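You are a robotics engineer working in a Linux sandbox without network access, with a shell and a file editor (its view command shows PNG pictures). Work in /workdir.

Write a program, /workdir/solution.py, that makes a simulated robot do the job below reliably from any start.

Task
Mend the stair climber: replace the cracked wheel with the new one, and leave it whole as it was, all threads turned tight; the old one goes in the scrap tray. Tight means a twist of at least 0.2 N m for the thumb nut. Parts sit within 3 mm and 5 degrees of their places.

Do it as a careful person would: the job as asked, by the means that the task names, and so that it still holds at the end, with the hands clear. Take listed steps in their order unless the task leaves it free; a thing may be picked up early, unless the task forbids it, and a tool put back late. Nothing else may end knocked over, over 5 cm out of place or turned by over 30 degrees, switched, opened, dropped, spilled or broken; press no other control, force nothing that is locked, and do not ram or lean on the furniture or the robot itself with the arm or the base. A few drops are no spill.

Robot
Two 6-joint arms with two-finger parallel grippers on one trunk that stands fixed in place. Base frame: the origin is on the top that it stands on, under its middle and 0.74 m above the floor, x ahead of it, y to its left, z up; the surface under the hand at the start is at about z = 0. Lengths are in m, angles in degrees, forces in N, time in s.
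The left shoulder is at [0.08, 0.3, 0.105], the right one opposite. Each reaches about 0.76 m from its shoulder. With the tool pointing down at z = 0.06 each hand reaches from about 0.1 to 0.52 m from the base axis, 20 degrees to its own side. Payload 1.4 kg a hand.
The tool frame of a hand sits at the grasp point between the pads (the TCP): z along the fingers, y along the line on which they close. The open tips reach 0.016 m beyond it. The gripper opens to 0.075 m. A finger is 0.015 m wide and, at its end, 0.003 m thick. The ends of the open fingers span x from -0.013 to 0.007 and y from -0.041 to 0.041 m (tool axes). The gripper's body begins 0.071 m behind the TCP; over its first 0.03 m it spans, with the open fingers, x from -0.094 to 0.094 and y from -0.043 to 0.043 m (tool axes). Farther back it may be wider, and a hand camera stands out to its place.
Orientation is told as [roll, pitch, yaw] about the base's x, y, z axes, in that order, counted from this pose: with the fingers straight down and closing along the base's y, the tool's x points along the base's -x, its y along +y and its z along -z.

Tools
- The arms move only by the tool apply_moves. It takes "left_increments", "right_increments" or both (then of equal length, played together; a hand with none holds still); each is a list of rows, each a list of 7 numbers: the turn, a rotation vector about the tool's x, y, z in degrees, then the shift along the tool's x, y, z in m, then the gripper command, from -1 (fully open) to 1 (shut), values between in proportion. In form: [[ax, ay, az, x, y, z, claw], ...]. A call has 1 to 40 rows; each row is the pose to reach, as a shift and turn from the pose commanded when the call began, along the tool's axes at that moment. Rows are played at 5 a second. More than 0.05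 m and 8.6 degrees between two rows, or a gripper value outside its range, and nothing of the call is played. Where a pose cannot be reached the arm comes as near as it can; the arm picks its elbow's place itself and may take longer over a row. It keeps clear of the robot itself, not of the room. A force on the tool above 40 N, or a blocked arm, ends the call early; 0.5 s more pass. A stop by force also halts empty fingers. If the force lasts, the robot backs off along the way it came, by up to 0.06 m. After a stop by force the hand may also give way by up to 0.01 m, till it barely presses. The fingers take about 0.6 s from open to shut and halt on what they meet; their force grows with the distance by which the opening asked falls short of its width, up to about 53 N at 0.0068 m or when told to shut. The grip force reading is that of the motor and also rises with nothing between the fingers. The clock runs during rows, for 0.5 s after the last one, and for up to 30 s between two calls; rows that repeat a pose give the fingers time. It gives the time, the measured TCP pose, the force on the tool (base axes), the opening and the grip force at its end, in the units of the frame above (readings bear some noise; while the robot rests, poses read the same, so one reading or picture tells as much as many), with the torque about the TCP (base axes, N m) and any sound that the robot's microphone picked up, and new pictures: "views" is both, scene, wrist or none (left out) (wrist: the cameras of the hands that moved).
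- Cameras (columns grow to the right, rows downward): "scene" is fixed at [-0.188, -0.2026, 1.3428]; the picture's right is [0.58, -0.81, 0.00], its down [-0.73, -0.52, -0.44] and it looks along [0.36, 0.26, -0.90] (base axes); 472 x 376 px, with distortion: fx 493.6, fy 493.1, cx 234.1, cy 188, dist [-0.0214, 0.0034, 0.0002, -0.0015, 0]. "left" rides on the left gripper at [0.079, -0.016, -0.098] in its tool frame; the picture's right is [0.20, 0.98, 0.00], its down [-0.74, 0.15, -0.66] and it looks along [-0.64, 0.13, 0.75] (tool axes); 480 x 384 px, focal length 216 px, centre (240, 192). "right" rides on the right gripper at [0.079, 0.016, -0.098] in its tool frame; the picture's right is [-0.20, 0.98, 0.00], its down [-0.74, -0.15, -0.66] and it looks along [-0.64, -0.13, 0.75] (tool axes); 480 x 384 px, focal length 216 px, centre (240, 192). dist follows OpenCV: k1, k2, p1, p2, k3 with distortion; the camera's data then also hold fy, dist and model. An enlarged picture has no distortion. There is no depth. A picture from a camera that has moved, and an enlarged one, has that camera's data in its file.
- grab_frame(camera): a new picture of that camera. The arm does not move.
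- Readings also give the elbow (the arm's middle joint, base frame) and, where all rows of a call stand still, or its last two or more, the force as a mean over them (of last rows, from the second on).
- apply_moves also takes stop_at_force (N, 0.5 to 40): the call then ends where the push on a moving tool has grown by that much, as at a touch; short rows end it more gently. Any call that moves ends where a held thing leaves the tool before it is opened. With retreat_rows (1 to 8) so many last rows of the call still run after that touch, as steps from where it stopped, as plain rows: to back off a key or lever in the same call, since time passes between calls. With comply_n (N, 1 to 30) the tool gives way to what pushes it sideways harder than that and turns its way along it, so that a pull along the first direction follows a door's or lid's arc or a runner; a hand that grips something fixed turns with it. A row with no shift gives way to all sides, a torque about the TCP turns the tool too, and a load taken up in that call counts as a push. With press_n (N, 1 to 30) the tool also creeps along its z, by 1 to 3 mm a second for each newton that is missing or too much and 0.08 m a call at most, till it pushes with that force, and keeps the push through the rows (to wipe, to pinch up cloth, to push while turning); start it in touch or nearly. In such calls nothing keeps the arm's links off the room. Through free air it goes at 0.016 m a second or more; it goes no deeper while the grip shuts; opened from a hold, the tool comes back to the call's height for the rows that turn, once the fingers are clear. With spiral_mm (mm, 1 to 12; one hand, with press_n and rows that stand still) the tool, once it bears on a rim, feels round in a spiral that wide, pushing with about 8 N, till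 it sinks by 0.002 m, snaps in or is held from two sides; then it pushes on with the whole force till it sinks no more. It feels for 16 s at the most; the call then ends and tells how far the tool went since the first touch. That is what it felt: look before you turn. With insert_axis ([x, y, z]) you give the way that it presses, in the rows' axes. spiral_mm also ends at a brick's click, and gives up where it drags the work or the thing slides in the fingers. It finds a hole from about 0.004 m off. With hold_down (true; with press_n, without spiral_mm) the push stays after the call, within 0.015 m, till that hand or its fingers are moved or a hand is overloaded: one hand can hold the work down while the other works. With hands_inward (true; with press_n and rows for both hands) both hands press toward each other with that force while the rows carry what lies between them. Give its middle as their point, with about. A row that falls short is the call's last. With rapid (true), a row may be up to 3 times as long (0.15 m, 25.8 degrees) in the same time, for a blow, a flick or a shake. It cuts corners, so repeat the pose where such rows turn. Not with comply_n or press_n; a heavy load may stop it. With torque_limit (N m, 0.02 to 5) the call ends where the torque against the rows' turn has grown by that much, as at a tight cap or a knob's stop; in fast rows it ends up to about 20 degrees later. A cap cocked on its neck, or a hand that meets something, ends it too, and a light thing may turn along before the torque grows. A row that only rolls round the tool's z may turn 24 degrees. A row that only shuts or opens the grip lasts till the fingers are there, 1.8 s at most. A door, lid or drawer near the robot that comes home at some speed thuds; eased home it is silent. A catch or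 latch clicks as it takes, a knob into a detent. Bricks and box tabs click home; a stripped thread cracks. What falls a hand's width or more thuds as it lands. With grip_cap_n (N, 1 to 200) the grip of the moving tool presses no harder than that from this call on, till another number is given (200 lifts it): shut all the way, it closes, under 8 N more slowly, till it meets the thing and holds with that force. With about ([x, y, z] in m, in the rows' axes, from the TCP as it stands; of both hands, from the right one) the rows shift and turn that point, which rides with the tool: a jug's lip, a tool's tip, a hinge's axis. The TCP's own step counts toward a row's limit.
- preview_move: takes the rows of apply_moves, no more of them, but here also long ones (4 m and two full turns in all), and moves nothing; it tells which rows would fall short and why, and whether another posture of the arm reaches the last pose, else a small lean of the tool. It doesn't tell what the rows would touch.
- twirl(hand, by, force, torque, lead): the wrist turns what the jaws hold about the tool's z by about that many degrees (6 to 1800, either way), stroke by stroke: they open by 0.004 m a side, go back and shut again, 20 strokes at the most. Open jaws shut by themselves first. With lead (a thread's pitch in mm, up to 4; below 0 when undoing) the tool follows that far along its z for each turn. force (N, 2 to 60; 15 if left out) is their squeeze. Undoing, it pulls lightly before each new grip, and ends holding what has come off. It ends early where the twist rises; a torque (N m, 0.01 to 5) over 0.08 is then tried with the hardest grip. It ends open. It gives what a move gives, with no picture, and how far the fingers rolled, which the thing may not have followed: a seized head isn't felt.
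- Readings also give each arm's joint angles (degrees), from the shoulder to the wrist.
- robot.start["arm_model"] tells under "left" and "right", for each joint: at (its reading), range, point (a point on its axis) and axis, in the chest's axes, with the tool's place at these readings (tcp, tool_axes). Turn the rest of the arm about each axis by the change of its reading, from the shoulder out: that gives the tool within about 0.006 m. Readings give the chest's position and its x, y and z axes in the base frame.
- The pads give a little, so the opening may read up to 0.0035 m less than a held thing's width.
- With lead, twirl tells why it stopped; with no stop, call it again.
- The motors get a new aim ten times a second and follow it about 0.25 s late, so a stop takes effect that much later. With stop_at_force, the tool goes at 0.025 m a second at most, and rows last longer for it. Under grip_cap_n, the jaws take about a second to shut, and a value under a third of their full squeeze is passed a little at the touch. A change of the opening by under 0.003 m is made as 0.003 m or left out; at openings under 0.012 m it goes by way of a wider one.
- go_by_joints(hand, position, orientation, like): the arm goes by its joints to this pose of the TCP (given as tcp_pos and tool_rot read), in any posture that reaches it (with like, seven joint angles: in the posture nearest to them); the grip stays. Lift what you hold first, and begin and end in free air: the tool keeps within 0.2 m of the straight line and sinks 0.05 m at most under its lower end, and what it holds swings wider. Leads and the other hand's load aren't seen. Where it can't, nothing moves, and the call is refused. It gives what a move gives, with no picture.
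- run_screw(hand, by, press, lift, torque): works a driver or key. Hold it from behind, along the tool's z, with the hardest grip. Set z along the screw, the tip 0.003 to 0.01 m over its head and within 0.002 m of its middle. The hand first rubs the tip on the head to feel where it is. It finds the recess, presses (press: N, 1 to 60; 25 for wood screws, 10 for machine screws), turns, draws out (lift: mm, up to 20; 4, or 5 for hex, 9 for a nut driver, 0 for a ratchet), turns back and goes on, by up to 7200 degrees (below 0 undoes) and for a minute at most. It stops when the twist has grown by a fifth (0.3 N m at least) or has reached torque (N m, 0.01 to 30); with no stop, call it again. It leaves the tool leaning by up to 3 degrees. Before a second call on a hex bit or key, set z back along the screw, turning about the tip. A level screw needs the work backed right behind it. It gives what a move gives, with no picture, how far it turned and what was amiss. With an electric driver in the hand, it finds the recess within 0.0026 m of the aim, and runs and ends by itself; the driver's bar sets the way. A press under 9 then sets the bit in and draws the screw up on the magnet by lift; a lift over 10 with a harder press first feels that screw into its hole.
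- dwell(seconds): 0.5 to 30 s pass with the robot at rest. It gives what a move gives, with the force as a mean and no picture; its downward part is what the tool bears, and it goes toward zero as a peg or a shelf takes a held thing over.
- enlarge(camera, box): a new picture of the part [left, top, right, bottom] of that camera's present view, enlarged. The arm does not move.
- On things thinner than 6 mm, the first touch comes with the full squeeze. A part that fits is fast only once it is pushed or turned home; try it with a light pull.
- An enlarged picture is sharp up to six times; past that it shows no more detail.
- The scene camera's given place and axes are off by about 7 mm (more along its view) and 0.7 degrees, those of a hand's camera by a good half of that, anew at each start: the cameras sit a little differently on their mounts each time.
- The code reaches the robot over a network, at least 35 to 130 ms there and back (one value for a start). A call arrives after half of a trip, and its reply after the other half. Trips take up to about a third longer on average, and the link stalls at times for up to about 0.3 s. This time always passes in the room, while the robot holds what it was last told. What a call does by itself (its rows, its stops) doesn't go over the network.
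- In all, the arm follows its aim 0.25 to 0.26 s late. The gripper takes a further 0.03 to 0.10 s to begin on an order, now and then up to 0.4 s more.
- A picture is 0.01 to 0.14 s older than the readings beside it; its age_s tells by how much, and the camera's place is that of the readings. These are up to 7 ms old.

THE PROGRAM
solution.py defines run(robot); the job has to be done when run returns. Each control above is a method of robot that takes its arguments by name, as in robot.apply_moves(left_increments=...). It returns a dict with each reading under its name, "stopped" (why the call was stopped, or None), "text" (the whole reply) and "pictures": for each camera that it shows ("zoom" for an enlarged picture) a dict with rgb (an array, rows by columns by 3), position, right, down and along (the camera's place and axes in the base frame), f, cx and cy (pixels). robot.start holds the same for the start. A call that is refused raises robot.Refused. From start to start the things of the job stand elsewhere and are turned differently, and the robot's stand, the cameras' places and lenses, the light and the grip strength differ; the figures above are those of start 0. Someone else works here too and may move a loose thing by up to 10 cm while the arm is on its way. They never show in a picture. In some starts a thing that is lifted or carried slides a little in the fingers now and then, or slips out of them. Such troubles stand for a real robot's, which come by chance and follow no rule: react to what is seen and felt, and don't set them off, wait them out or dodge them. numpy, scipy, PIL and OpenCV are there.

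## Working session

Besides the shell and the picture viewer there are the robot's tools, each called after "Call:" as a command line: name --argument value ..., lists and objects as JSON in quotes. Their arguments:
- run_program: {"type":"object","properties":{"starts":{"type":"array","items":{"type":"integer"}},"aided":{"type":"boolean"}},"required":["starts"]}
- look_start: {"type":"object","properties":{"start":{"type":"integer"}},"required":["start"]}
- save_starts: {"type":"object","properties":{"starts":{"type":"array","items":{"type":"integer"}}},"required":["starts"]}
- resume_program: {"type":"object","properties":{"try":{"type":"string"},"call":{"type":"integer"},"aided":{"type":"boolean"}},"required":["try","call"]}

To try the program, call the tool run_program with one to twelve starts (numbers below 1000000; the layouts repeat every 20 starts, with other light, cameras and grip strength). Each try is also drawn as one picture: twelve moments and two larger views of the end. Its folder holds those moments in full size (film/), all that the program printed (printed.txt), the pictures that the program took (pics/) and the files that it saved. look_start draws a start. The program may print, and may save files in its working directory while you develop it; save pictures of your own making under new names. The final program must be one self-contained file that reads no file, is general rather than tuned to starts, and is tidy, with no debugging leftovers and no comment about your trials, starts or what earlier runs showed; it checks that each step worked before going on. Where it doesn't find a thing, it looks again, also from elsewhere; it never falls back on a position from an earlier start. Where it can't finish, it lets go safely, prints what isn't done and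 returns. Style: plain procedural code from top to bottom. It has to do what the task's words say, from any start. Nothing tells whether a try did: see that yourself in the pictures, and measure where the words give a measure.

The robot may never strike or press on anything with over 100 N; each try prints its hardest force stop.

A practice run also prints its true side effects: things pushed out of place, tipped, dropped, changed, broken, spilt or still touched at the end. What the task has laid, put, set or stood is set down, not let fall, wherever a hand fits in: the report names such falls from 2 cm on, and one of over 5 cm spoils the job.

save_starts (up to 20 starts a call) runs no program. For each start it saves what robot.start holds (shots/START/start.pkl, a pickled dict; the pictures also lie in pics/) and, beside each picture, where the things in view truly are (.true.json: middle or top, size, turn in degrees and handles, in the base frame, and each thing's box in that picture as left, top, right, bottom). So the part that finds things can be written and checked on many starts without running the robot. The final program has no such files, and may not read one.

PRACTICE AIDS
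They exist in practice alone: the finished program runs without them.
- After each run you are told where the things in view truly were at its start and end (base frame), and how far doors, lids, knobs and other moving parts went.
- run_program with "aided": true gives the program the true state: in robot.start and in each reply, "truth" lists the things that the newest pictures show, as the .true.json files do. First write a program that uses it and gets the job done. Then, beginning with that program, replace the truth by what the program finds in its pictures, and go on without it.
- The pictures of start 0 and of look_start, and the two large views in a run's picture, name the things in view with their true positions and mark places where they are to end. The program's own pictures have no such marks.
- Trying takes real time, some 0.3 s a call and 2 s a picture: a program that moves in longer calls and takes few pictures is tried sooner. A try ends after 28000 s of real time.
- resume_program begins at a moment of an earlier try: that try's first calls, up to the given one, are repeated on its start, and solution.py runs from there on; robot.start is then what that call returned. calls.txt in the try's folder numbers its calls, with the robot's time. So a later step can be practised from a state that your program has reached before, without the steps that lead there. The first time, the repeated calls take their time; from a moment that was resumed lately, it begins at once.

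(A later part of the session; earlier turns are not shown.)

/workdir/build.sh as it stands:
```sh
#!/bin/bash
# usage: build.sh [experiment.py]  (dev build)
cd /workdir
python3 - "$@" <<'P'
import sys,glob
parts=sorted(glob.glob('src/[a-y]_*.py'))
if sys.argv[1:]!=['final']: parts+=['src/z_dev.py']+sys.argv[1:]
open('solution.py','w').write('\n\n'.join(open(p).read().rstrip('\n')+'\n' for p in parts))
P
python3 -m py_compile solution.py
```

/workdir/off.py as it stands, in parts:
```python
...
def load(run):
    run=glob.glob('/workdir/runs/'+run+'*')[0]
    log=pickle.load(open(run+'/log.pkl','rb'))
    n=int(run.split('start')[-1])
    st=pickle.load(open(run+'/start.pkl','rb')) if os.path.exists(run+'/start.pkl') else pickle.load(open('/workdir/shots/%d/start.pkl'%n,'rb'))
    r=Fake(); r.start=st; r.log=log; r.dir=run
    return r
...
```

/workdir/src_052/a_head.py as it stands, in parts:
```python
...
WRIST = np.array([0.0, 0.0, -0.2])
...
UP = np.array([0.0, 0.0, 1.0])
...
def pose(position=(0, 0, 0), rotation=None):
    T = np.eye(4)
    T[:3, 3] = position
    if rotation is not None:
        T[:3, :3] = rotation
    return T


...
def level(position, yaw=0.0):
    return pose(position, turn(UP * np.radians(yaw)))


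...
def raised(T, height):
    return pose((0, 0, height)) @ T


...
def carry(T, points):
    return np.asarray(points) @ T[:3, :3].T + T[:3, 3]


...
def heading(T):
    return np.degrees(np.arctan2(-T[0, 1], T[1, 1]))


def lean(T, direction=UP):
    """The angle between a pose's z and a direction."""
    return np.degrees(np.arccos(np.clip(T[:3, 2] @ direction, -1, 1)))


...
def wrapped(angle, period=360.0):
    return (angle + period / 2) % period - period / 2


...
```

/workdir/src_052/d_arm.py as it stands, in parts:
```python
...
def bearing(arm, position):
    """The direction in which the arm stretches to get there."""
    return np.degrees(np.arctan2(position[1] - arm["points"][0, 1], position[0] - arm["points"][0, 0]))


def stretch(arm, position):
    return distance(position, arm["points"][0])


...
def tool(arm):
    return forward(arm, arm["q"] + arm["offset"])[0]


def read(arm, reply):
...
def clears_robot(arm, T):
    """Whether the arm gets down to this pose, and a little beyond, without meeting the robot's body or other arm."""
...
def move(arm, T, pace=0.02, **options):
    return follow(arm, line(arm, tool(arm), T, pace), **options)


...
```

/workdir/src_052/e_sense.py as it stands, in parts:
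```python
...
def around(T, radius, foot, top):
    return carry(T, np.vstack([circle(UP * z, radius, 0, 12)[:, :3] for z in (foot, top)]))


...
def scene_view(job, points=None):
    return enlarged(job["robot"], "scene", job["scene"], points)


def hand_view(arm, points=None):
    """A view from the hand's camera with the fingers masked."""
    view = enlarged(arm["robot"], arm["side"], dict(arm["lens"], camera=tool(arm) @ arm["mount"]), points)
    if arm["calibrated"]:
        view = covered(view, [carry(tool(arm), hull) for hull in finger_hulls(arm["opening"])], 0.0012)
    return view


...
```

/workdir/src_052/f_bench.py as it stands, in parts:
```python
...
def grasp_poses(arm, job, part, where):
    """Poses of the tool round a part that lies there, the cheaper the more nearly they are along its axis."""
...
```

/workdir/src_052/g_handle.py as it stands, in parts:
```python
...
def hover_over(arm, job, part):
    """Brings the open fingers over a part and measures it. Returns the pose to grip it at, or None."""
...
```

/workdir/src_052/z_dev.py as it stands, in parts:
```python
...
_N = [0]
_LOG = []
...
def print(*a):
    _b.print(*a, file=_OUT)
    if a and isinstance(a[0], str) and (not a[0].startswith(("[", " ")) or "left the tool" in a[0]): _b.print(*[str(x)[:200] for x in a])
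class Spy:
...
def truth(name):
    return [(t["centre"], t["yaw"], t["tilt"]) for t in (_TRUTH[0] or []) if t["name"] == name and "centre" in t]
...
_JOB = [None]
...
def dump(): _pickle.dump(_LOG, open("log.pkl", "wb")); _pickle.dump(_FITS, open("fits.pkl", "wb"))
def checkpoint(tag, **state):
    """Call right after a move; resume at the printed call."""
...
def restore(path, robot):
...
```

```bash
cd /workdir; sed -n '/^def make_arm/,/^def scene_view/p' solution.py
```

```text
def make_arm(robot, side):
    model, chest = robot.start["arm_model"][side], np.array(robot.start["chest position"])
    axes = np.array(model["axis"], float)[JOINTS]
    arm = {"robot": robot, "side": side, "at": np.array(model["at"], float)[JOINTS],
           "range": np.array(model["range"], float)[JOINTS], "points": np.array(model["point"])[JOINTS] + chest,
           "axes": axes / np.linalg.norm(axes, axis=1, keepdims=True),
           "tool_at": pose(model["tcp"] + chest, Rotation.from_matrix(np.transpose(model["tool_axes"])).as_matrix()),
           "offset": np.zeros(6), "claw": -1.0, "held": None, "grasp": None, "calibrated": False}
    arm["range"][2, 0] = LEAST_BEND
    read(arm, robot.start)
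    picture = robot.start["pictures"][side]
    arm["mount"] = inverse(forward(arm, arm["q"])[0]) @ camera_pose(picture)
    arm["lens"] = make_view(picture, np.eye(4))
    arm["aim"], arm["rest"] = arm["q"], arm["q"]
    return arm


def forward(arm, q):
    """The tool's pose at these joint angles, and how it changes with each degree of them."""
    T, points, axes = np.eye(4), [], []
    for point, axis, angle in zip(arm["points"], arm["axes"], np.radians(q - arm["at"])):
        points.append(carry(T, point))
        axes.append(T[:3, :3] @ axis)
        rotation = turn(axis * angle)
        T = T @ pose(point - rotation @ point, rotation)
    T = T @ arm["tool_at"]
    return T, np.radians(np.c_[np.cross(axes, T[:3, 3] - points), axes]).T


def bearing(arm, position):
    """The direction in which the arm stretches to get there."""
    return np.degrees(np.arctan2(position[1] - arm["points"][0, 1], position[0] - arm["points"][0, 0]))


def stretch(arm, position):
    return distance(position, arm["points"][0])


def from_other_arm(arm, position):
    """How far a position, or each of several, lies from the other arm, which rests stretched out ahead."""
    return np.sign(arm["points"][0, 1]) * (position[..., 1] + arm["points"][0, 1])


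def roll(arm, T):
    """A tool pose's yaw, counted on from the bearing as the wrist has to turn."""
    return bearing(arm, T[:3, 3]) + wrapped(heading(T) - bearing(arm, T[:3, 3]))


def solve(arm, T, seed=None):
    """The joint angles for a pose, or None."""
    facing, senses = bearing(arm, T[:3, 3]), np.sign(arm["axes"][:, 2])
    q = np.r_[facing * senses[0], arm["at"][1:5], (roll(arm, T) - facing) * senses[5]] if seed is None else seed
    for _ in range(25):
        reached, slopes = forward(arm, q)
        miss = difference(T, reached)
        if np.abs(miss).max() < 1e-6:
            return q
        step = np.linalg.solve(slopes.T @ slopes + 1e-10 * np.eye(6), slopes.T @ miss)
        q = q + step * min(1.0, 30 / np.abs(step).max())
    return None


def room(arm, q):
    """Degrees left to the nearest end of a joint."""
    return -np.inf if q is None else min((q - arm["range"][:, 0]).min(), (arm["range"][:, 1] - q).min())


def joints_for(arm, T, seed=None):
    """The readings at which the tool truly has this pose, or None."""
    q = solve(arm, T, seed)
    return None if q is None else q - arm["offset"]


def leaning(arm, T, angle):
    """The pose with the fingers leant away from the shoulder, about their ends."""
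    ends = pose(UP * PADS)
    return nudged(T @ ends, np.r_[0, 0, 0, np.radians(angle) * toward(bearing(arm, T[:3, 3]) - 90)]) @ inverse(ends)


def eased(arm, T, seed=None):
    """The joints for a pose, leaning the hand as little as the arm requires."""
    def joints(angle):
        return joints_for(arm, leaning(arm, T, angle), seed)

    least = next((angle for angle in range(0, 49, 4) if room(arm, joints(angle)) > 2), None)
    if least is None:
        raise Trouble("a place is out of the arm's reach")
    for step in (2, 1, 0.5, 0.25, 0.12, 0.06):
        if least > 0 and room(arm, joints(least - step)) > 2:
            least -= step
    return joints(least)


def tool(arm):
    return forward(arm, arm["q"] + arm["offset"])[0]


def read(arm, reply):
    side = arm["side"]
    rotation = Rotation.from_euler("xyz", reply[side + "_tool_rot"], degrees=True).as_matrix() @ DOWN
    coarse = np.array(reply[side + "_joint angles"], float)[JOINTS]
    fine = solve(arm, pose(reply[side + "_tcp_pos"], rotation), coarse)
    arm["q"] = coarse if fine is None else fine
    arm["opening"] = reply[side + "_width"]
    arm["reply"] = reply


def increments(arm, joints):
    """The rows that take the tool from its commanded pose through the poses at these joints."""
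    rows, turned = [], np.zeros(3)
    for q in joints:
        T = inverse(forward(arm, arm["aim"])[0]) @ forward(arm, q)[0]
        short = turn_vector(T[:3, :3])
        turned = min(short, short - 2 * np.pi * unit(short), key=lambda vector: np.linalg.norm(vector - turned))
        rows.append(np.r_[np.degrees(turned), T[:3, 3], arm["claw"]].round(6).tolist())
    return {arm["side"] + "_increments": rows}


def command(arm, aims, opening=None, **options):
    """Sets the fingers, if told to, and plays these joint aims. Returns why the move was stopped, if it was."""
    if opening is not None:
        arm["claw"] = float(np.clip(1 - 2 * opening / FULL_OPENING, -1, 1))
        aims = [arm["aim"]] + list(aims)
    longest_turn = 24 if options.get("rapid") else 7.5
    rows = [arm["aim"]]
    for aim in aims:
        step = difference(forward(arm, aim)[0], forward(arm, rows[-1])[0])
        count = int(max(np.linalg.norm(step[:3]) / 0.04, np.degrees(np.linalg.norm(step[3:])) / longest_turn)) + 1
        rows += list(np.linspace(rows[-1], aim, count + 1)[1:])
    for first in range(1, len(rows), 40):
        reply = arm["robot"].apply_moves(**increments(arm, rows[first:first + 40]), **options)
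        read(arm, reply)
        arm["aim"] = rows[first:first + 40][-1]
        if reply["stopped"] or (fell_short(arm) and np.abs(arm["aim"] - arm["q"]).max() > 8):
            arm["aim"] = arm["q"]
        if arm["held"] and arm["opening"] < KINDS[arm["held"]["kind"]]["width"] - 0.008:
            raise Slipped
        if reply["stopped"]:
            return reply["stopped"]
    return None


def fell_short(arm):
    return "out of reach" in arm["reply"]["text"]


def bears(arm):
    """Whether the tool meets more force than the joints' friction accounts for."""
    return np.linalg.norm(arm["reply"][arm["side"] + "_force"]) > 15


def correct_aim(arm, miss):
    """What a joint misses in free air shows how far its aim is off."""
    if not fell_short(arm) and not bears(arm):
        arm["aim"] = arm["aim"] + miss


def follow(arm, path, free=True, **options):
    """Leads the joints along a path, each aim ahead of it by what friction holds back."""
    steps = np.diff([arm["q"]] + list(path), axis=0)
    moving = np.abs(steps).sum(0) > 0.12
    aims = list(path + LAG * np.sign(steps) * moving)
    stopped = command(arm, aims + aims[-1:] * 2, **options)
    if free and not stopped:
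        steady = (abs(np.sign(steps[-3:]).sum(0)) == 3) & (abs(steps[-3:].sum(0)) > 0.8)
        correct_aim(arm, steady * np.clip(0.6 * (arm["q"] - path[-1]), -1, 1))
    return stopped


def line(arm, start, end, pace):
    """The joints along a straight way between two poses, bent round the shoulder and rolling as the wrist allows."""
    first, last = roll(arm, start), roll(arm, end)
    step = difference(spun(end, first - last), start)
    angle = np.hypot(last - first, np.degrees(np.linalg.norm(step[3:])))
    count = int(max(np.linalg.norm(step[:3]) / pace, angle / 7)) + 1
    nearest, path = min(stretch(arm, start[:3, 3]), stretch(arm, end[:3, 3]), 0.2), [None]
    for share in np.arange(1, count + 1) / count:
        T = spun(nudged(start, share * step), share * (last - first))
        T[:3, 3] += max(0.0, nearest - stretch(arm, T[:3, 3])) * toward(bearing(arm, T[:3, 3]))
        path.append(eased(arm, T, path[-1]))
    return path[1:]


def clears_robot(arm, T):
    """Whether the arm gets down to this pose, and a little beyond, without meeting the robot's body or other arm."""
    if all(stretch(arm, point) > 0.22 and min(np.hypot(*point[:2]), from_other_arm(arm, point)) > 0.25
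           for point in (T[:3, 3], carry(T, WRIST))):
        return True
    beyond = pose(-0.006 * (toward(bearing(arm, T[:3, 3])) + UP)) @ T
    path = line(arm, tool(arm), raised(T, 0.08), 0.05)[-39:] + [eased(arm, beyond)]
    return "would meet" not in arm["robot"].preview_move(**increments(arm, path))["text"]


def move(arm, T, pace=0.02, **options):
    return follow(arm, line(arm, tool(arm), T, pace), **options)


def settle(arm, T, tolerance=0.0006, tries=4):
    """Brings the tool to a pose in free air, from above, with all play taken up for a descent."""
    goal = eased(arm, T)
    slopes = forward(arm, goal)[1]
    sinking = np.linalg.solve(slopes, [0, 0, -0.012, 0, 0, 0])
    sinking = np.where(np.abs(sinking) > 0.25, np.sign(sinking) * np.maximum(np.abs(sinking), 0.9), 0.0)
    for _ in range(tries):
        sideways = (sinking == 0) * (np.abs(goal - arm["q"]) > 0.06)
        back = goal - sinking - 0.9 * sideways
        back = np.clip(back, arm["range"][:, 0] + 1, arm["range"][:, 1] - 1)
        away = np.sign(back - arm["q"]) * (back != goal)
        ramp = [back + share * (goal - back) + LAG * np.sign(goal - back) for share in (0.25, 0.5, 0.75, 1, 1, 1, 1)]
        command(arm, [back + LAG * away] * 3 + ramp)
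        correct_aim(arm, (back != goal) * np.clip(arm["q"] - goal, -3, 3))
        miss = slopes @ (arm["q"] - goal)
        if np.linalg.norm(miss[:2]) < tolerance and np.linalg.norm(np.r_[miss[2], 0.1 * miss[3:]]) < 2.5 * tolerance:
            break


def grip(arm, opening, **options):
    command(arm, [], opening, **options)


def relax(arm):
    """Takes the push off whatever the tool bears on."""
    command(arm, [(arm["aim"] + arm["q"]) / 2, arm["q"], arm["q"]])


# ---------------------------------------------------------------- looking

def around(T, radius, foot, top):
    return carry(T, np.vstack([circle(UP * z, radius, 0, 12)[:, :3] for z in (foot, top)]))


def enlarged(robot, camera, whole, points):
    """A new picture of that part of a camera's view in which these points lie, or of all of it."""
    low, high = np.zeros(2), np.array(whole["open"].shape[::-1], float)
    if points is not None:
        pixels = np.clip(project(whole, points), low, high)
        size = np.clip((np.ptp(pixels, axis=0) / high).max() * 1.1, 0.18, 1) * high
        low = np.clip((pixels.min(0) + pixels.max(0) - size) / 2, low, high - size)
        high = low + size
    reply = robot.enlarge(camera=camera, box=[int(round(v)) for v in (*low, *high)])
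    return make_view(reply["pictures"]["zoom"], whole["camera"])


def scene_view(job, points=None):
```

```bash
cd /workdir; cat > exp/moved.py <<'E'
import glob,json,os,cv2,numpy as np,sys
ims=[]
for r in sorted(sum((glob.glob('runs/'+p+'_*') for p in sys.argv[1:]),[])):
    fs=sorted(glob.glob(r+'/pics/*_zoom.png'),key=lambda f:int(os.path.basename(f).split('_')[0]))
    last=None
    for k,f in enumerate(fs):
        n=int(os.path.basename(f).split('_')[0])
        if not 200<n<330: continue
        im=cv2.resize(cv2.imread(f),(60,48)).astype(float)
        red=((im[...,2]-im[...,1]-abs(im[...,1]-im[...,0]))/(im[...,2]+20)>0.3).mean()
        if red>0.3 and (last is None or k==last+1): last=k
    if last is None: print(r,'none'); continue
    row=[cv2.resize(cv2.imread(f),(160,128),interpolation=cv2.INTER_AREA) for f in fs[last+1:last+4]]
    row=np.hstack(row); cv2.putText(row,r[-12:],(2,11),0,0.4,(0,255,255),1); ims.append(row)
ims+=[ims[0]*0]*(-len(ims)%4)
cv2.imwrite('m.png',np.vstack([np.hstack(ims[i:i+4]) for i in range(0,len(ims),4)]))
E
python exp/moved.py 041 051 052 053; python - <<'E'
import pickle
st=pickle.load(open('/workdir/shots/17/start.pkl','rb'))
import numpy as np
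np.set_printoptions(precision=3,suppress=True)
for k,v in st['arm_model']['right'].items(): print(k,np.array(v))
E
```

```text
runs/041_start202 none
runs/041_start207 none
at [ 0.57 25.35  0.   73.69 81.69 89.35  0.77]
range [[-148.  173.]
 [ -88.  118.]
 [   0.    0.]
 [   2.  175.]
 [ -88.   88.]
 [   2.  178.]
 [-118.  118.]]
point [[ 0.06  -0.3   -0.041]
 [ 0.08  -0.3    0.   ]
 [ 0.08  -0.3    0.   ]
 [ 0.193 -0.299  0.239]
 [ 0.444 -0.296  0.259]
 [ 0.483 -0.296  0.185]
 [ 0.443 -0.296  0.15 ]]
axis [[ 0.     0.     1.   ]
 [-0.01   1.     0.   ]
 [ 0.     0.     0.   ]
 [-0.01   1.     0.   ]
 [-0.01   1.     0.   ]
 [-1.    -0.01   0.013]
 [-0.013  0.011 -1.   ]]
slides [False False False False False False False]
tcp [ 0.397 -0.294  0.02 ]
tool_axes [[-1.     0.004  0.013]
 [ 0.004  1.     0.011]
 [-0.013  0.011 -1.   ]]
```

View /workdir/m.png

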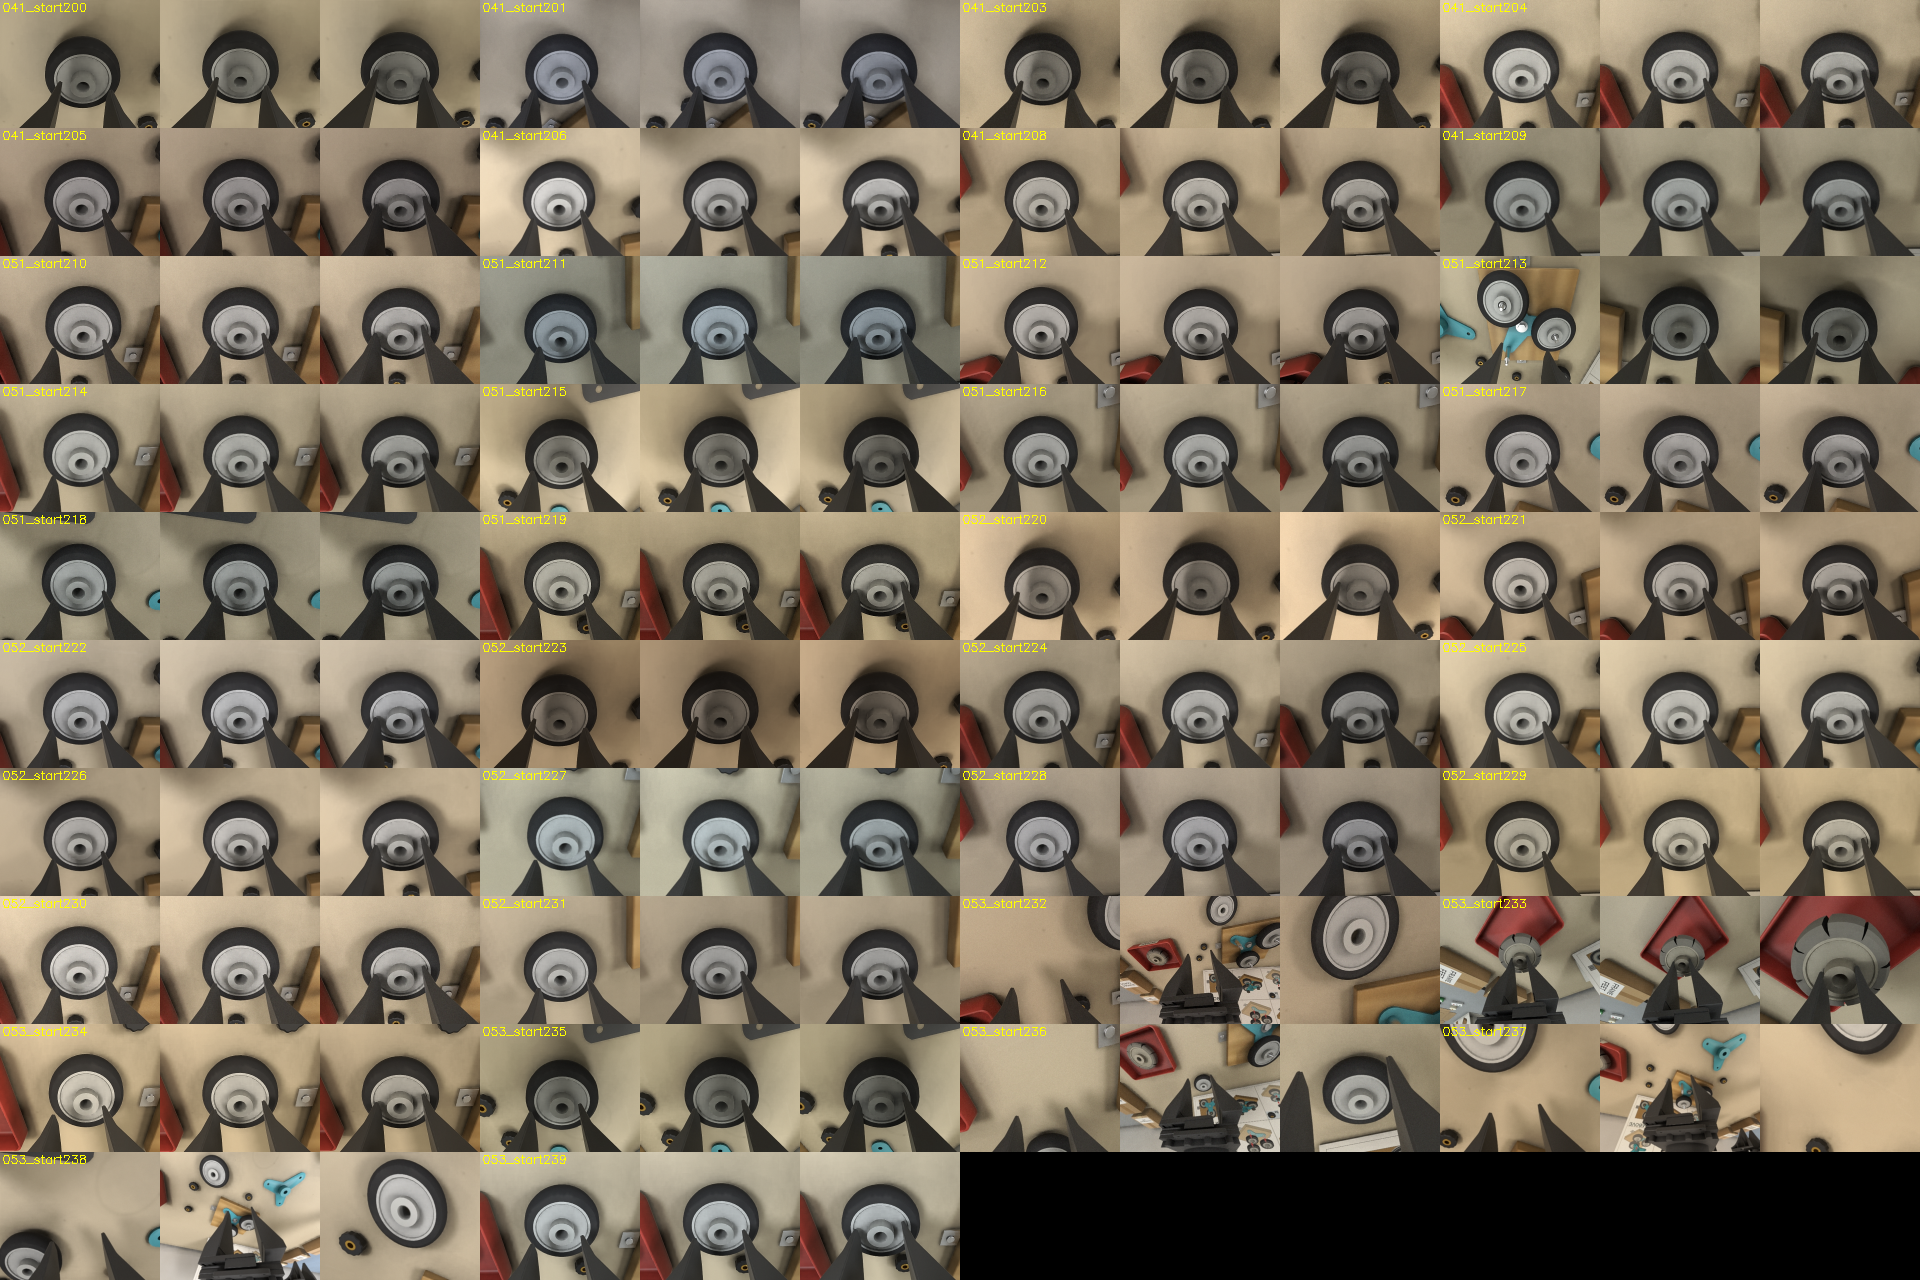

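```bash
cd /workdir; cat src/z_dev.py; echo ------; cat exp/full.py; echo ------; cat exp/x.py; ls exp; grep -n "def pitched" -A8 src/*.py;  grep -n "def hand_down" -A6 src/*.py; sed -n '/^def close_on/,/^def let_go/p' solution.py; sed -n '/^def with_part/,/^def line_up/p' solution.py
```

```text
# ================================================================ development only
import time as _time, pickle as _pickle, os as _os
np.set_printoptions(precision=2, suppress=True, linewidth=200)
_N = [0]
_LOG = []
_T0 = _time.time()
_TRUTH = [None]
import builtins as _b
_OUT = open("log.txt", "w", buffering=1)
def print(*a):
    _b.print(*a, file=_OUT)
    if a and isinstance(a[0], str) and (not a[0].startswith(("[", " ")) or "left the tool" in a[0]): _b.print(*[str(x)[:200] for x in a])
class Spy:
    def __init__(s, robot):
        s._r = robot; s.start = robot.start; s.Refused = robot.Refused; _pickle.dump(dict(robot.start), open("start.pkl", "wb"))
    def __getattr__(s, name):
        def call(**k):
            r = getattr(s._r, name)(**k)
            _N[0] += 1
            if r.get("truth"): _TRUTH[0] = r["truth"]
            _LOG.append((name, k, {a: b for a, b in r.items() if a != "pictures"}))
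            if r.get("stopped") or name in ("twirl",) or "reach" in r["text"] or "sound" in r["text"] or name == "preview_move":
                print("   [%d %s] %s" % (_N[0], name, " | ".join(l for l in r["text"].split("\n") if not l.startswith(("left_", "right_", "chest", "time_s")))[:600]))
            return r
        return call
def say(*a): print("[%d t%.0f]" % (_N[0], _time.time() - _T0), *a)
def show(arm, tag=""):
    r, s = arm["reply"], arm["side"]; T = tool(arm)
    say(tag, "tool", T[:3, 3] * 1000, "yaw %.1f lean %.1f" % (heading(T), lean(T, -UP)), "w %.1f" % (arm["opening"] * 1000), "F", r[s + "_force"], "M", r[s + "_moment"], "g", r[s + "_grasp_force"], "aim-q", arm["aim"] - arm["q"], "t", r["time_s"])
def truth(name):
    return [(t["centre"], t["yaw"], t["tilt"]) for t in (_TRUTH[0] or []) if t["name"] == name and "centre" in t]
_best_fit = best_fit
_K = [0]
_FITS = []
_JOB = [None]
def best_fit(view, shape, guess, spread, span, enough):
    T, support = _best_fit(view, shape, guess, spread, span, enough)
    views = [view]
    d = difference(T, guess)
    say("      fit %.2f" % support, d[:3] * 1000, np.degrees(d[3:]))
    _FITS.append((_N[0], {k: v for k, v in view.items() if k not in ("rgb", "channels", "open")}, np.packbits(view["open"]), getattr(shape, "__name__", ""), T, support, [(p["name"], p["place"], p["seated"]) for p in _JOB[0]["parts"]] if _JOB[0] else None))
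    im = np.clip(views[0]["rgb"], 0, 255).astype(np.uint8)[..., ::-1].copy()
    im[views[0]["open"] == 0] = im[views[0]["open"] == 0] // 2 + np.array([60, 0, 60], np.uint8)
    im = cv2.resize(im, None, fx=2, fy=2, interpolation=cv2.INTER_CUBIC)
    for p in trace(views[0], shape, T)[1]:
        cv2.circle(im, tuple(np.round((p * 2 + 0.5) * 8).astype(int).tolist()), 8, (0, 0, 255), -1, cv2.LINE_AA, 3)
    _K[0] += 1
    cv2.imwrite("fit_%03d_%d.jpg" % (_N[0], _K[0]), im, [cv2.IMWRITE_JPEG_QUALITY, 85])
    return T, support
_make_out = make_out
def make_out(arm, job, part, place):
    r = _make_out(arm, job, part, place)
    say("  make_out", part["name"], None if r is None else "%s lean %.0f" % (carry(r, UP * KINDS[part["kind"]]["height"] / 2) * 1000, lean(r)), moved())
    return r
_fit_fallen = fit_fallen
def fit_fallen(view, kind, guess):
    out = list(_fit_fallen(view, kind, guess))
    s, T = max(out, key=lambda f: f[0])
    say("      fallen", guess[:3, 3] * 1000, "best %.2f" % s, T[:3, 3] * 1000, "lean %.0f" % lean(T), "all", " ".join("%.0f:%.2f" % (lean(t), q) for q, t in sorted(out, key=lambda f: -f[0])[:6]), "level %.2f" % out[0][0])
    _FITS.append((_N[0], {k: v for k, v in view.items() if k not in ("rgb", "channels", "open")}, np.packbits(view["open"]), "fallen " + kind, (guess, T), s, None))
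    return out
def dump(): _pickle.dump(_LOG, open("log.pkl", "wb")); _pickle.dump(_FITS, open("fits.pkl", "wb"))
def checkpoint(tag, **state):
    """Call right after a move; resume at the printed call."""
    import copy
    def strip(o):
        if isinstance(o, dict): return {k: strip(v) for k, v in o.items() if k not in ("robot",)}
        return o
    robots = []
    def walk(o, seen):
        if isinstance(o, dict) and id(o) not in seen:
            seen.add(id(o))
            if "robot" in o: robots.append((o, o["robot"])); o["robot"] = None
            for v in o.values(): walk(v, seen)
        elif isinstance(o, list):
            for v in o: walk(v, seen)
    walk(state, set())
    _pickle.dump((_N[0], state), open("ck_%s.pkl" % tag, "wb"))
    for o, r in robots: o["robot"] = r
    say("CHECKPOINT", tag, "call", _N[0])
def restore(path, robot):
    n, state = _pickle.load(open(path, "rb")); _N[0] = n
    def walk(o, seen):
        if isinstance(o, dict) and id(o) not in seen:
            seen.add(id(o))
            if "robot" in o: o["robot"] = robot
            for v in o.values(): walk(v, seen)
        elif isinstance(o, list):
            for v in o: walk(v, seen)
    walk(state, set())
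    return state
def _wrap(name):
    f = globals()[name]
    def g(*a, **k):
        arm = a[0] if a and isinstance(a[0], dict) and "side" in a[0] else None
        tag = name + " " + " ".join(x["name"] for x in a if isinstance(x, dict) and "name" in x)
        if name in _BEFORE: say(">>", tag)
        r = f(*a, **k)
        if name in _AFTER and arm is not None:
            extra = "" if r is None or isinstance(r, np.ndarray) and r.ndim == 2 else str(np.round(r * 1000, 2) if isinstance(r, float) else r)
            if name == "see_grasp": extra += " g %s tilt %s" % (arm["grasp"][:3, 3] * 1000, np.degrees(np.arcsin(arm["grasp"][:2, 2])))
            if name == "align": extra += " off %s" % arm["offset"]
            T = tool(arm); rep = arm["reply"]; sd = arm["side"]
            say(" ", tag, extra, "| tcp", T[:3, 3] * 1000, "yaw %.1f lean %.1f w %.1f" % (heading(T), lean(T, -UP), arm["opening"] * 1000), "F", rep[sd + "_force"], "Mz", rep[sd + "_moment"][2], moved() if name in _TRUE else "")
        return r
    globals()[name] = g
_PREV = {}
def moved():
    out = []
    now = {(t["name"], tuple(t["centre"]), t["yaw"], t["tilt"]) for t in (_TRUTH[0] or []) if "centre" in t and t["name"] not in ("leaflet", "stock carton")}
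    if not _PREV: _PREV.update({k: 1 for k in now}); return ""
    for k in now:
        if k not in _PREV: out.append(k); _PREV[k] = 1
    return "TRUE %s" % out if out else ""
_BEFORE = {"take", "park", "undo", "put_on", "start_thread", "line_up", "set_down", "search", "tighten", "scrap", "change_arms", "retire", "stand_down"}
_AFTER = {"travel", "align", "see", "see_grasp", "straddle", "close_on", "lower", "let_go", "settle", "spot_is_bare", "swing", "nut_height", "line_up", "wring", "tighten", "in_reach_"}
_TRUE = {"see", "see_grasp", "lower", "let_go", "swing", "line_up", "travel"}
for _n in _BEFORE | _AFTER:
    if _n in globals(): _wrap(_n)
------
_run, _make_job = run, make_job
def make_job(robot):
    _JOB[0] = _make_job(robot); return _JOB[0]
_with_part = with_part
def with_part(arm, job, part, step):
    if _LOG[-1][0] == "apply_moves": checkpoint("%d" % _N[0], job=job, arm=arm)
    return _with_part(arm, job, part, step)
def run(robot):
    try: _run(Spy(robot))
    finally: dump()
------
_wrap("comes_off"); _AFTER.add("comes_off")
def run(robot):
    robot = Spy(robot)
    st = restore("/workdir/runs/042_start202/ck_107.pkl", robot)
    job, arm = st["job"], st["arm"]; _JOB[0] = job
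    for p in job["parts"]: p["rise"] = 0.0
    nut = job["nuts"][2]; nut["seated"] = False
    read(arm, robot.start); arm["aim"] = arm["q"]; arm["claw"] = 1.0
    point = grip_point(job, nut); low, high = stroke_ends(arm, point)
    try:
        nut["place"] = "lost"; stayed_on_stud(arm, job, nut); nut["place"] = "climber"
        for angle in (4, 6, 8, 8, 11, 14, 30, 120, 200, 225, 0):
            with_part(arm, job, nut, lambda: see_grasp(arm))
            print("R grasp", arm["grasp"][:3, 3] * 1000, "next", angle)
            y0 = high if angle > 100 else 70
            goal = line_up(arm, job, STUD_TOP + 0.003 - NUT_SEAT, y0, 0.0006)
            z = goal[2, 3] + THREAD_LENGTH
            sink(arm, tool(arm)[2, 3] - z + 0.004)
            if angle: swing(arm, point, y0 - angle, (z - 0.004, z - 0.004), pace=10)
            let_go(arm, "lost"); stayed_on_stud(arm, job, nut); nut["place"] = "climber"
    except (Trouble, Slipped) as t: print("Stopped:", repr(t))
    finally: dump()
allpics.py
common.py
drop.py
e1.py
e2.py
e3.py
e4.py
e5.py
e6.py
e7.py
e8.py
full.py
moved.py
nutlib.py
slip.py
srch.py
survey.py
tray_off.py
tray_off2.py
x.py
src/a_head.py:103:def pitched(angle):
src/a_head.py-104-    """A turn of the tool about the line on which the fingertips close."""
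src/a_head.py-105-    return pose(UP * PADS) @ pose(rotation=turn((0, np.radians(angle), 0))) @ pose(-UP * PADS)
src/a_head.py-106-
src/a_head.py-107-
src/a_head.py-108-def inverse(T):
src/a_head.py-109-    return pose(-T[:3, :3].T @ T[:3, 3], T[:3, :3].T)
src/a_head.py-110-
src/a_head.py-111-
src/a_head.py:95:def hand_down(position, yaw):
src/a_head.py-96-    return level(position, yaw) @ pose(rotation=DOWN)
src/a_head.py-97-
src/a_head.py-98-
src/a_head.py-99-def raised(T, height):
src/a_head.py-100-    return pose((0, 0, height)) @ T
src/a_head.py-101-
def close_on(arm, part):
    grip(arm, 0.0)
    if abs(arm["opening"] - KINDS[part["kind"]]["width"]) > 0.004:
        grip(arm, KINDS[part["kind"]]["width"] + FINGER_ROOM)
        return False
    return True


def hold(arm, part):
    """Notes that the part is in the fingers."""
    grasp = inverse(tool(arm)) @ part["pose"]
    grasp[1, 3] = 0.0
    arm["held"], arm["grasp"], part["place"] = part, grasp, "hand"


def take(arm, job, part):
    """Picks a loose part off the bench or the climber."""
    for _ in range(4):
        goal = find(arm, job, part, hover_over)
        if goal is None:
            raise Trouble("the " + part["name"] + " can't be found within reach")
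        if straddle(arm, job, part, goal) and close_on(arm, part):
            height = STUD_TOP + 0.008 - part["pose"][2, 3] if part["place"] == "climber" else 0.014
            hold(arm, part)
            start = tool(arm)
            move(arm, raised(start, height), 0.004, free=False)
            if bears(arm) and tool(arm)[2, 3] - start[2, 3] < height / 2:
                raise Trouble("the " + part["name"] + " doesn't come off")
            see_grasp(arm)
            return
    raise Trouble("the " + part["name"] + " can't be gripped")


def lower(arm, goal, push, pace=0.004):
    """Aims the tool a little below the goal. Returns how far above that aim something holds it."""
    move(arm, raised(goal, -push), pace, free=False)
    return tool(arm)[2, 3] - goal[2, 3] + push


def let_go(arm, place):
def with_part(arm, job, part, step):
    """Takes the part and does the step with it; a part that slips out is found and taken again."""
    for _ in range(5):
        try:
            if part["kind"] == "nut" and part["place"] == "climber":
                undo(arm, job, part)
            elif arm["held"] is not part:
                take(arm, job, part)
                straighten(arm, job, MOST_PITCH)
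            return step()
        except Slipped:
            last = tool(arm) @ arm["grasp"] if arm["held"] else tool(arm)
            part["pose"], part["place"], arm["held"] = level((*last[:2, 3], 0), heading(last)), "lost", None
            if part["kind"] == "nut" and stayed_on_stud(arm, job, part):
                part["place"] = "climber"
    raise Trouble("the " + part["name"] + " keeps slipping out of the fingers")


def straighten(arm, job, allowed):
    """Sets a part that sits askew in the fingers down, as upright as can be, and takes it afresh."""
    part = arm["held"]
    for _ in range(8):
        if lean(arm["grasp"], -UP) < allowed:
            return
        part["spot"] = None
        park(arm, job, [arm])
        take(arm, job, part)
    raise Trouble("the " + part["name"] + " can't be held straight")


def line_up(arm, job, height, yaw, tolerance):
```

```bash
cd /workdir; cat > exp/x.py <<'E'
_run, _make_job = run, make_job
def make_job(robot):
    _JOB[0] = _make_job(robot); return _JOB[0]
class Done(Exception): pass
_with_part = with_part
def with_part(arm, job, part, step):
    if _LOG[-1][0] == "apply_moves": checkpoint("%d" % _N[0], job=job, arm=arm)
    if part is job["spare"]:
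        found = hover_over(arm, job, part)
        print("HOVER", found is not None, truth("wheel"))
        raise Done
    return _with_part(arm, job, part, step)
def run(robot):
    try: _run(Spy(robot))
    except Done: pass
    finally: dump()
E
./build.sh exp/x.py
```

```text
(no output)
```

Call:
run_program --starts '[237,223,238]' --aided true

```text
start 237: the program ran to its end; ended at 458 s after 231 calls; force stops 0; side effects: none; picture: runs/054_start237/film.png
truly, at the start (base frame, m): wheel middle [0.194, -0.204, 0.02], turned 72.0 degrees; wheel middle [0.389, -0.09, 0.045], turned -90.0 degrees; wheel middle [0.308, -0.043, 0.045], turned -90.0 degrees; star plate middle [0.348, -0.09, 0.08], turned -90.0 degrees; thumb nut middle [0.389, -0.09, 0.078], turned -90.0 degrees; thumb nut middle [0.308, -0.043, 0.078], turned -90.0 degrees; thumb nut middle [0.308, -0.137, 0.078], turned -90.0 degrees; cracked wheel middle [0.308, -0.137, 0.045], turned -90.0 degrees; scrap tray top [0.33, -0.425, 0.004], turned -90.0 degrees; scrap tray middle [0.33, -0.425, 0.018], turned -90.0 degrees; stock carton middle [0.475, 0.475, 0.025], turned -91.0 degrees; stock carton middle [0.285, 0.475, 0.025], turned -89.0 degrees; leaflet middle [0.558, -0.088, 0.133], turned -87.0 degrees; stock carton middle [0.665, 0.475, 0.025], turned -89.0 degrees; stock carton middle [0.475, -0.655, 0.025], turned -89.0 degrees; stock carton middle [0.285, -0.655, 0.025], turned -91.0 degrees
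truly, at the end (base frame, m): wheel middle [0.194, -0.204, 0.02], turned 72.0 degrees; wheel middle [0.389, -0.09, 0.045], turned -90.0 degrees; wheel middle [0.308, -0.043, 0.045], turned -90.0 degrees; star plate middle [0.167, -0.064, 0.014], turned -59.0 degrees; thumb nut middle [0.301, -0.267, 0.008], turned -102.0 degrees; thumb nut middle [0.383, -0.26, 0.008], turned -108.0 degrees; thumb nut middle [0.233, 0.017, 0.008], turned 25.0 degrees; cracked wheel middle [0.328, -0.424, 0.024], turned -150.0 degrees; scrap tray top [0.33, -0.425, 0.004], turned -90.0 degrees; stock carton middle [0.475, 0.475, 0.025], turned -91.0 degrees; stock carton middle [0.285, 0.475, 0.025], turned -89.0 degrees; scrap tray middle [0.33, -0.425, 0.018], turned -90.0 degrees; stock carton middle [0.665, 0.475, 0.025], turned -89.0 degrees; leaflet middle [0.558, -0.088, 0.133], turned -87.0 degrees
HOVER True [([0.194, -0.204, 0.02], 72.0, 0), ([0.389, -0.09, 0.045], -90.0, 0), ([0.308, -0.043, 0.045], -90.0, 0)]

start 223: the program ran to its end; ended at 458 s after 220 calls; force stops 0; side effects: none; picture: runs/054_start223/film.png
truly, at the start (base frame, m): wheel middle [0.137, 0.095, 0.02], turned 0.0 degrees; wheel middle [0.389, 0.21, 0.045], turned -90.0 degrees; wheel middle [0.308, 0.257, 0.045], turned -90.0 degrees; star plate middle [0.348, 0.21, 0.08], turned -90.0 degrees; thumb nut middle [0.389, 0.21, 0.078], turned -90.0 degrees; thumb nut middle [0.308, 0.257, 0.078], turned -90.0 degrees; thumb nut middle [0.308, 0.163, 0.078], turned -90.0 degrees; cracked wheel middle [0.308, 0.163, 0.045], turned -90.0 degrees; scrap tray top [0.33, -0.125, 0.004], turned -90.0 degrees; stock carton middle [0.475, -0.355, 0.025], turned -89.0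 degrees; stock carton middle [0.285, -0.355, 0.025], turned -91.0 degrees; leaflet middle [0.57, 0.32, 0.133], turned -89.0 degrees; scrap tray middle [0.33, -0.125, 0.018], turned -90.0 degrees; stock carton middle [0.665, -0.355, 0.025], turned -91.0 degrees; remote middle [0.355, -0.687, 0.008], turned 15.0 degrees; battery middle [0.26, -0.687, 0.009], turned 9.0 degrees
truly, at the end (base frame, m): wheel middle [0.138, 0.021, 0.02], turned -1.0 degrees; wheel middle [0.389, 0.21, 0.045], turned -90.0 degrees; wheel middle [0.308, 0.257, 0.045], turned -90.0 degrees; star plate middle [0.292, 0.447, 0.014], turned -40.0 degrees; thumb nut middle [0.216, 0.145, 0.008], turned -122.0 degrees; thumb nut middle [0.269, 0.056, 0.008], turned -96.0 degrees; thumb nut middle [0.336, 0.053, 0.008], turned -67.0 degrees; cracked wheel middle [0.328, -0.121, 0.024], turned 150.0 degrees; scrap tray top [0.33, -0.125, 0.004], turned -90.0 degrees; stock carton middle [0.475, -0.355, 0.025], turned -89.0 degrees; stock carton middle [0.285, -0.355, 0.025], turned -91.0 degrees; scrap tray middle [0.33, -0.125, 0.018], turned -90.0 degrees; stock carton middle [0.665, -0.355, 0.025], turned -91.0 degrees; remote middle [0.355, -0.687, 0.008], turned 15.0 degrees; battery middle [0.26, -0.687, 0.009], turned 9.0 degrees
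HOVER False [([0.138, 0.021, 0.02], -1.0, 0), ([0.389, 0.21, 0.045], -90.0, 0), ([0.308, 0.257, 0.045], -90.0, 0)]

start 238: the program ran to its end; ended at 433 s after 208 calls; force stops 0; side effects: none; picture: runs/054_start238/film.png
truly, at the start (base frame, m): wheel middle [0.146, -0.208, 0.02], turned -96.0 degrees; wheel middle [0.389, -0.14, 0.045], turned -90.0 degrees; wheel middle [0.308, -0.093, 0.045], turned -90.0 degrees; star plate middle [0.348, -0.14, 0.08], turned -90.0 degrees; thumb nut middle [0.389, -0.14, 0.078], turned -90.0 degrees; thumb nut middle [0.308, -0.093, 0.078], turned -90.0 degrees; thumb nut middle [0.308, -0.187, 0.078], turned -90.0 degrees; cracked wheel middle [0.308, -0.187, 0.045], turned -90.0 degrees; scrap tray top [0.33, -0.475, 0.004], turned -90.0 degrees; stock carton middle [0.475, 0.425, 0.025], turned -91.0 degrees; stock carton middle [0.285, 0.425, 0.025], turned -89.0 degrees; scrap tray middle [0.33, -0.475, 0.018], turned -90.0 degrees; stock carton middle [0.665, 0.425, 0.025], turned -89.0 degrees; leaflet middle [0.644, 0.002, 0.133], turned -88.0 degrees; stock carton middle [0.475, -0.705, 0.025], turned -89.0 degrees; stock carton middle [0.285, -0.705, 0.025], turned -91.0 degrees
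truly, at the end (base frame, m): wheel middle [0.146, -0.208, 0.02], turned -96.0 degrees; wheel middle [0.389, -0.14, 0.045], turned -90.0 degrees; wheel middle [0.308, -0.093, 0.045], turned -90.0 degrees; star plate middle [0.167, -0.045, 0.014], turned -52.0 degrees; thumb nut middle [0.226, -0.138, 0.008], turned 12.0 degrees; thumb nut middle [0.275, -0.31, 0.008], turned -103.0 degrees; thumb nut middle [0.377, -0.322, 0.008], turned -82.0 degrees; cracked wheel middle [0.33, -0.474, 0.024], turned -147.0 degrees; scrap tray top [0.33, -0.475, 0.004], turned -90.0 degrees; stock carton middle [0.475, 0.425, 0.025], turned -91.0 degrees; stock carton middle [0.285, 0.425, 0.025], turned -89.0 degrees; stock carton middle [0.665, 0.425, 0.025], turned -89.0 degrees; scrap tray middle [0.33, -0.475, 0.018], turned -90.0 degrees; leaflet middle [0.644, 0.002, 0.133], turned -88.0 degrees
HOVER True [([0.146, -0.208, 0.02], -96.0, 0), ([0.389, -0.14, 0.045], -90.0, 0), ([0.308, -0.093, 0.045], -90.0, 0)]
```

```bash
cd /workdir; ls runs/054_start237/ck_* runs/054_start223/ck_*; cat > exp/x.py <<'E'
def run(robot):
    robot = Spy(robot)
    import glob
    st = restore(sorted(glob.glob("/workdir/runs/054_start237/ck_*"), key=lambda f: int(f.split("_")[-1][:-4]))[-1], robot)
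    job, arm = st["job"], st["arm"]; _JOB[0] = job
    read(arm, robot.start); arm["aim"] = arm["q"]
    spare = job["spare"]
    move(arm, raised(tool(arm), 0.03))
    hand_view(arm); scene_view(job, around(pose((0.15, -0.25, 0)), 0.12, 0, 0))
    print("W", truth("wheel"))
    for p in [(0.147, -0.255), (0.147, -0.3), (0.147, -0.2), (0.16, -0.27), (0.12, -0.2), (0.09, -0.16), (0.05, -0.15), (0.07, -0.08), (0.16, -0.33)]:
        where = level((*p, 0))
        rated = sorted(grasp_poses(arm, job, spare, where), key=lambda e: e[0])
        out = []
        for cost, T in rated[:12]:
            out.append("%.0f/yaw%.0f/lean%.0f/wr%.0f:%s" % (cost, wrapped(heading(T) - bearing(arm, T[:3, 3])), lean(T, -UP), 1000 * stretch(arm, carry(T, WRIST)), "ok" if clears_robot(arm, T) else "NO"))
        _b.print("P", p, "r %.3f" % stretch(arm, where[:3, 3]), len(rated), *out)
    dump()
E
./build.sh exp/x.py
```

```text
runs/054_start223/ck_120.pkl
runs/054_start223/ck_172.pkl
runs/054_start223/ck_197.pkl
runs/054_start223/ck_217.pkl
runs/054_start223/ck_69.pkl
runs/054_start237/ck_130.pkl
runs/054_start237/ck_190.pkl
runs/054_start237/ck_210.pkl
runs/054_start237/ck_228.pkl
runs/054_start237/ck_71.pkl
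```

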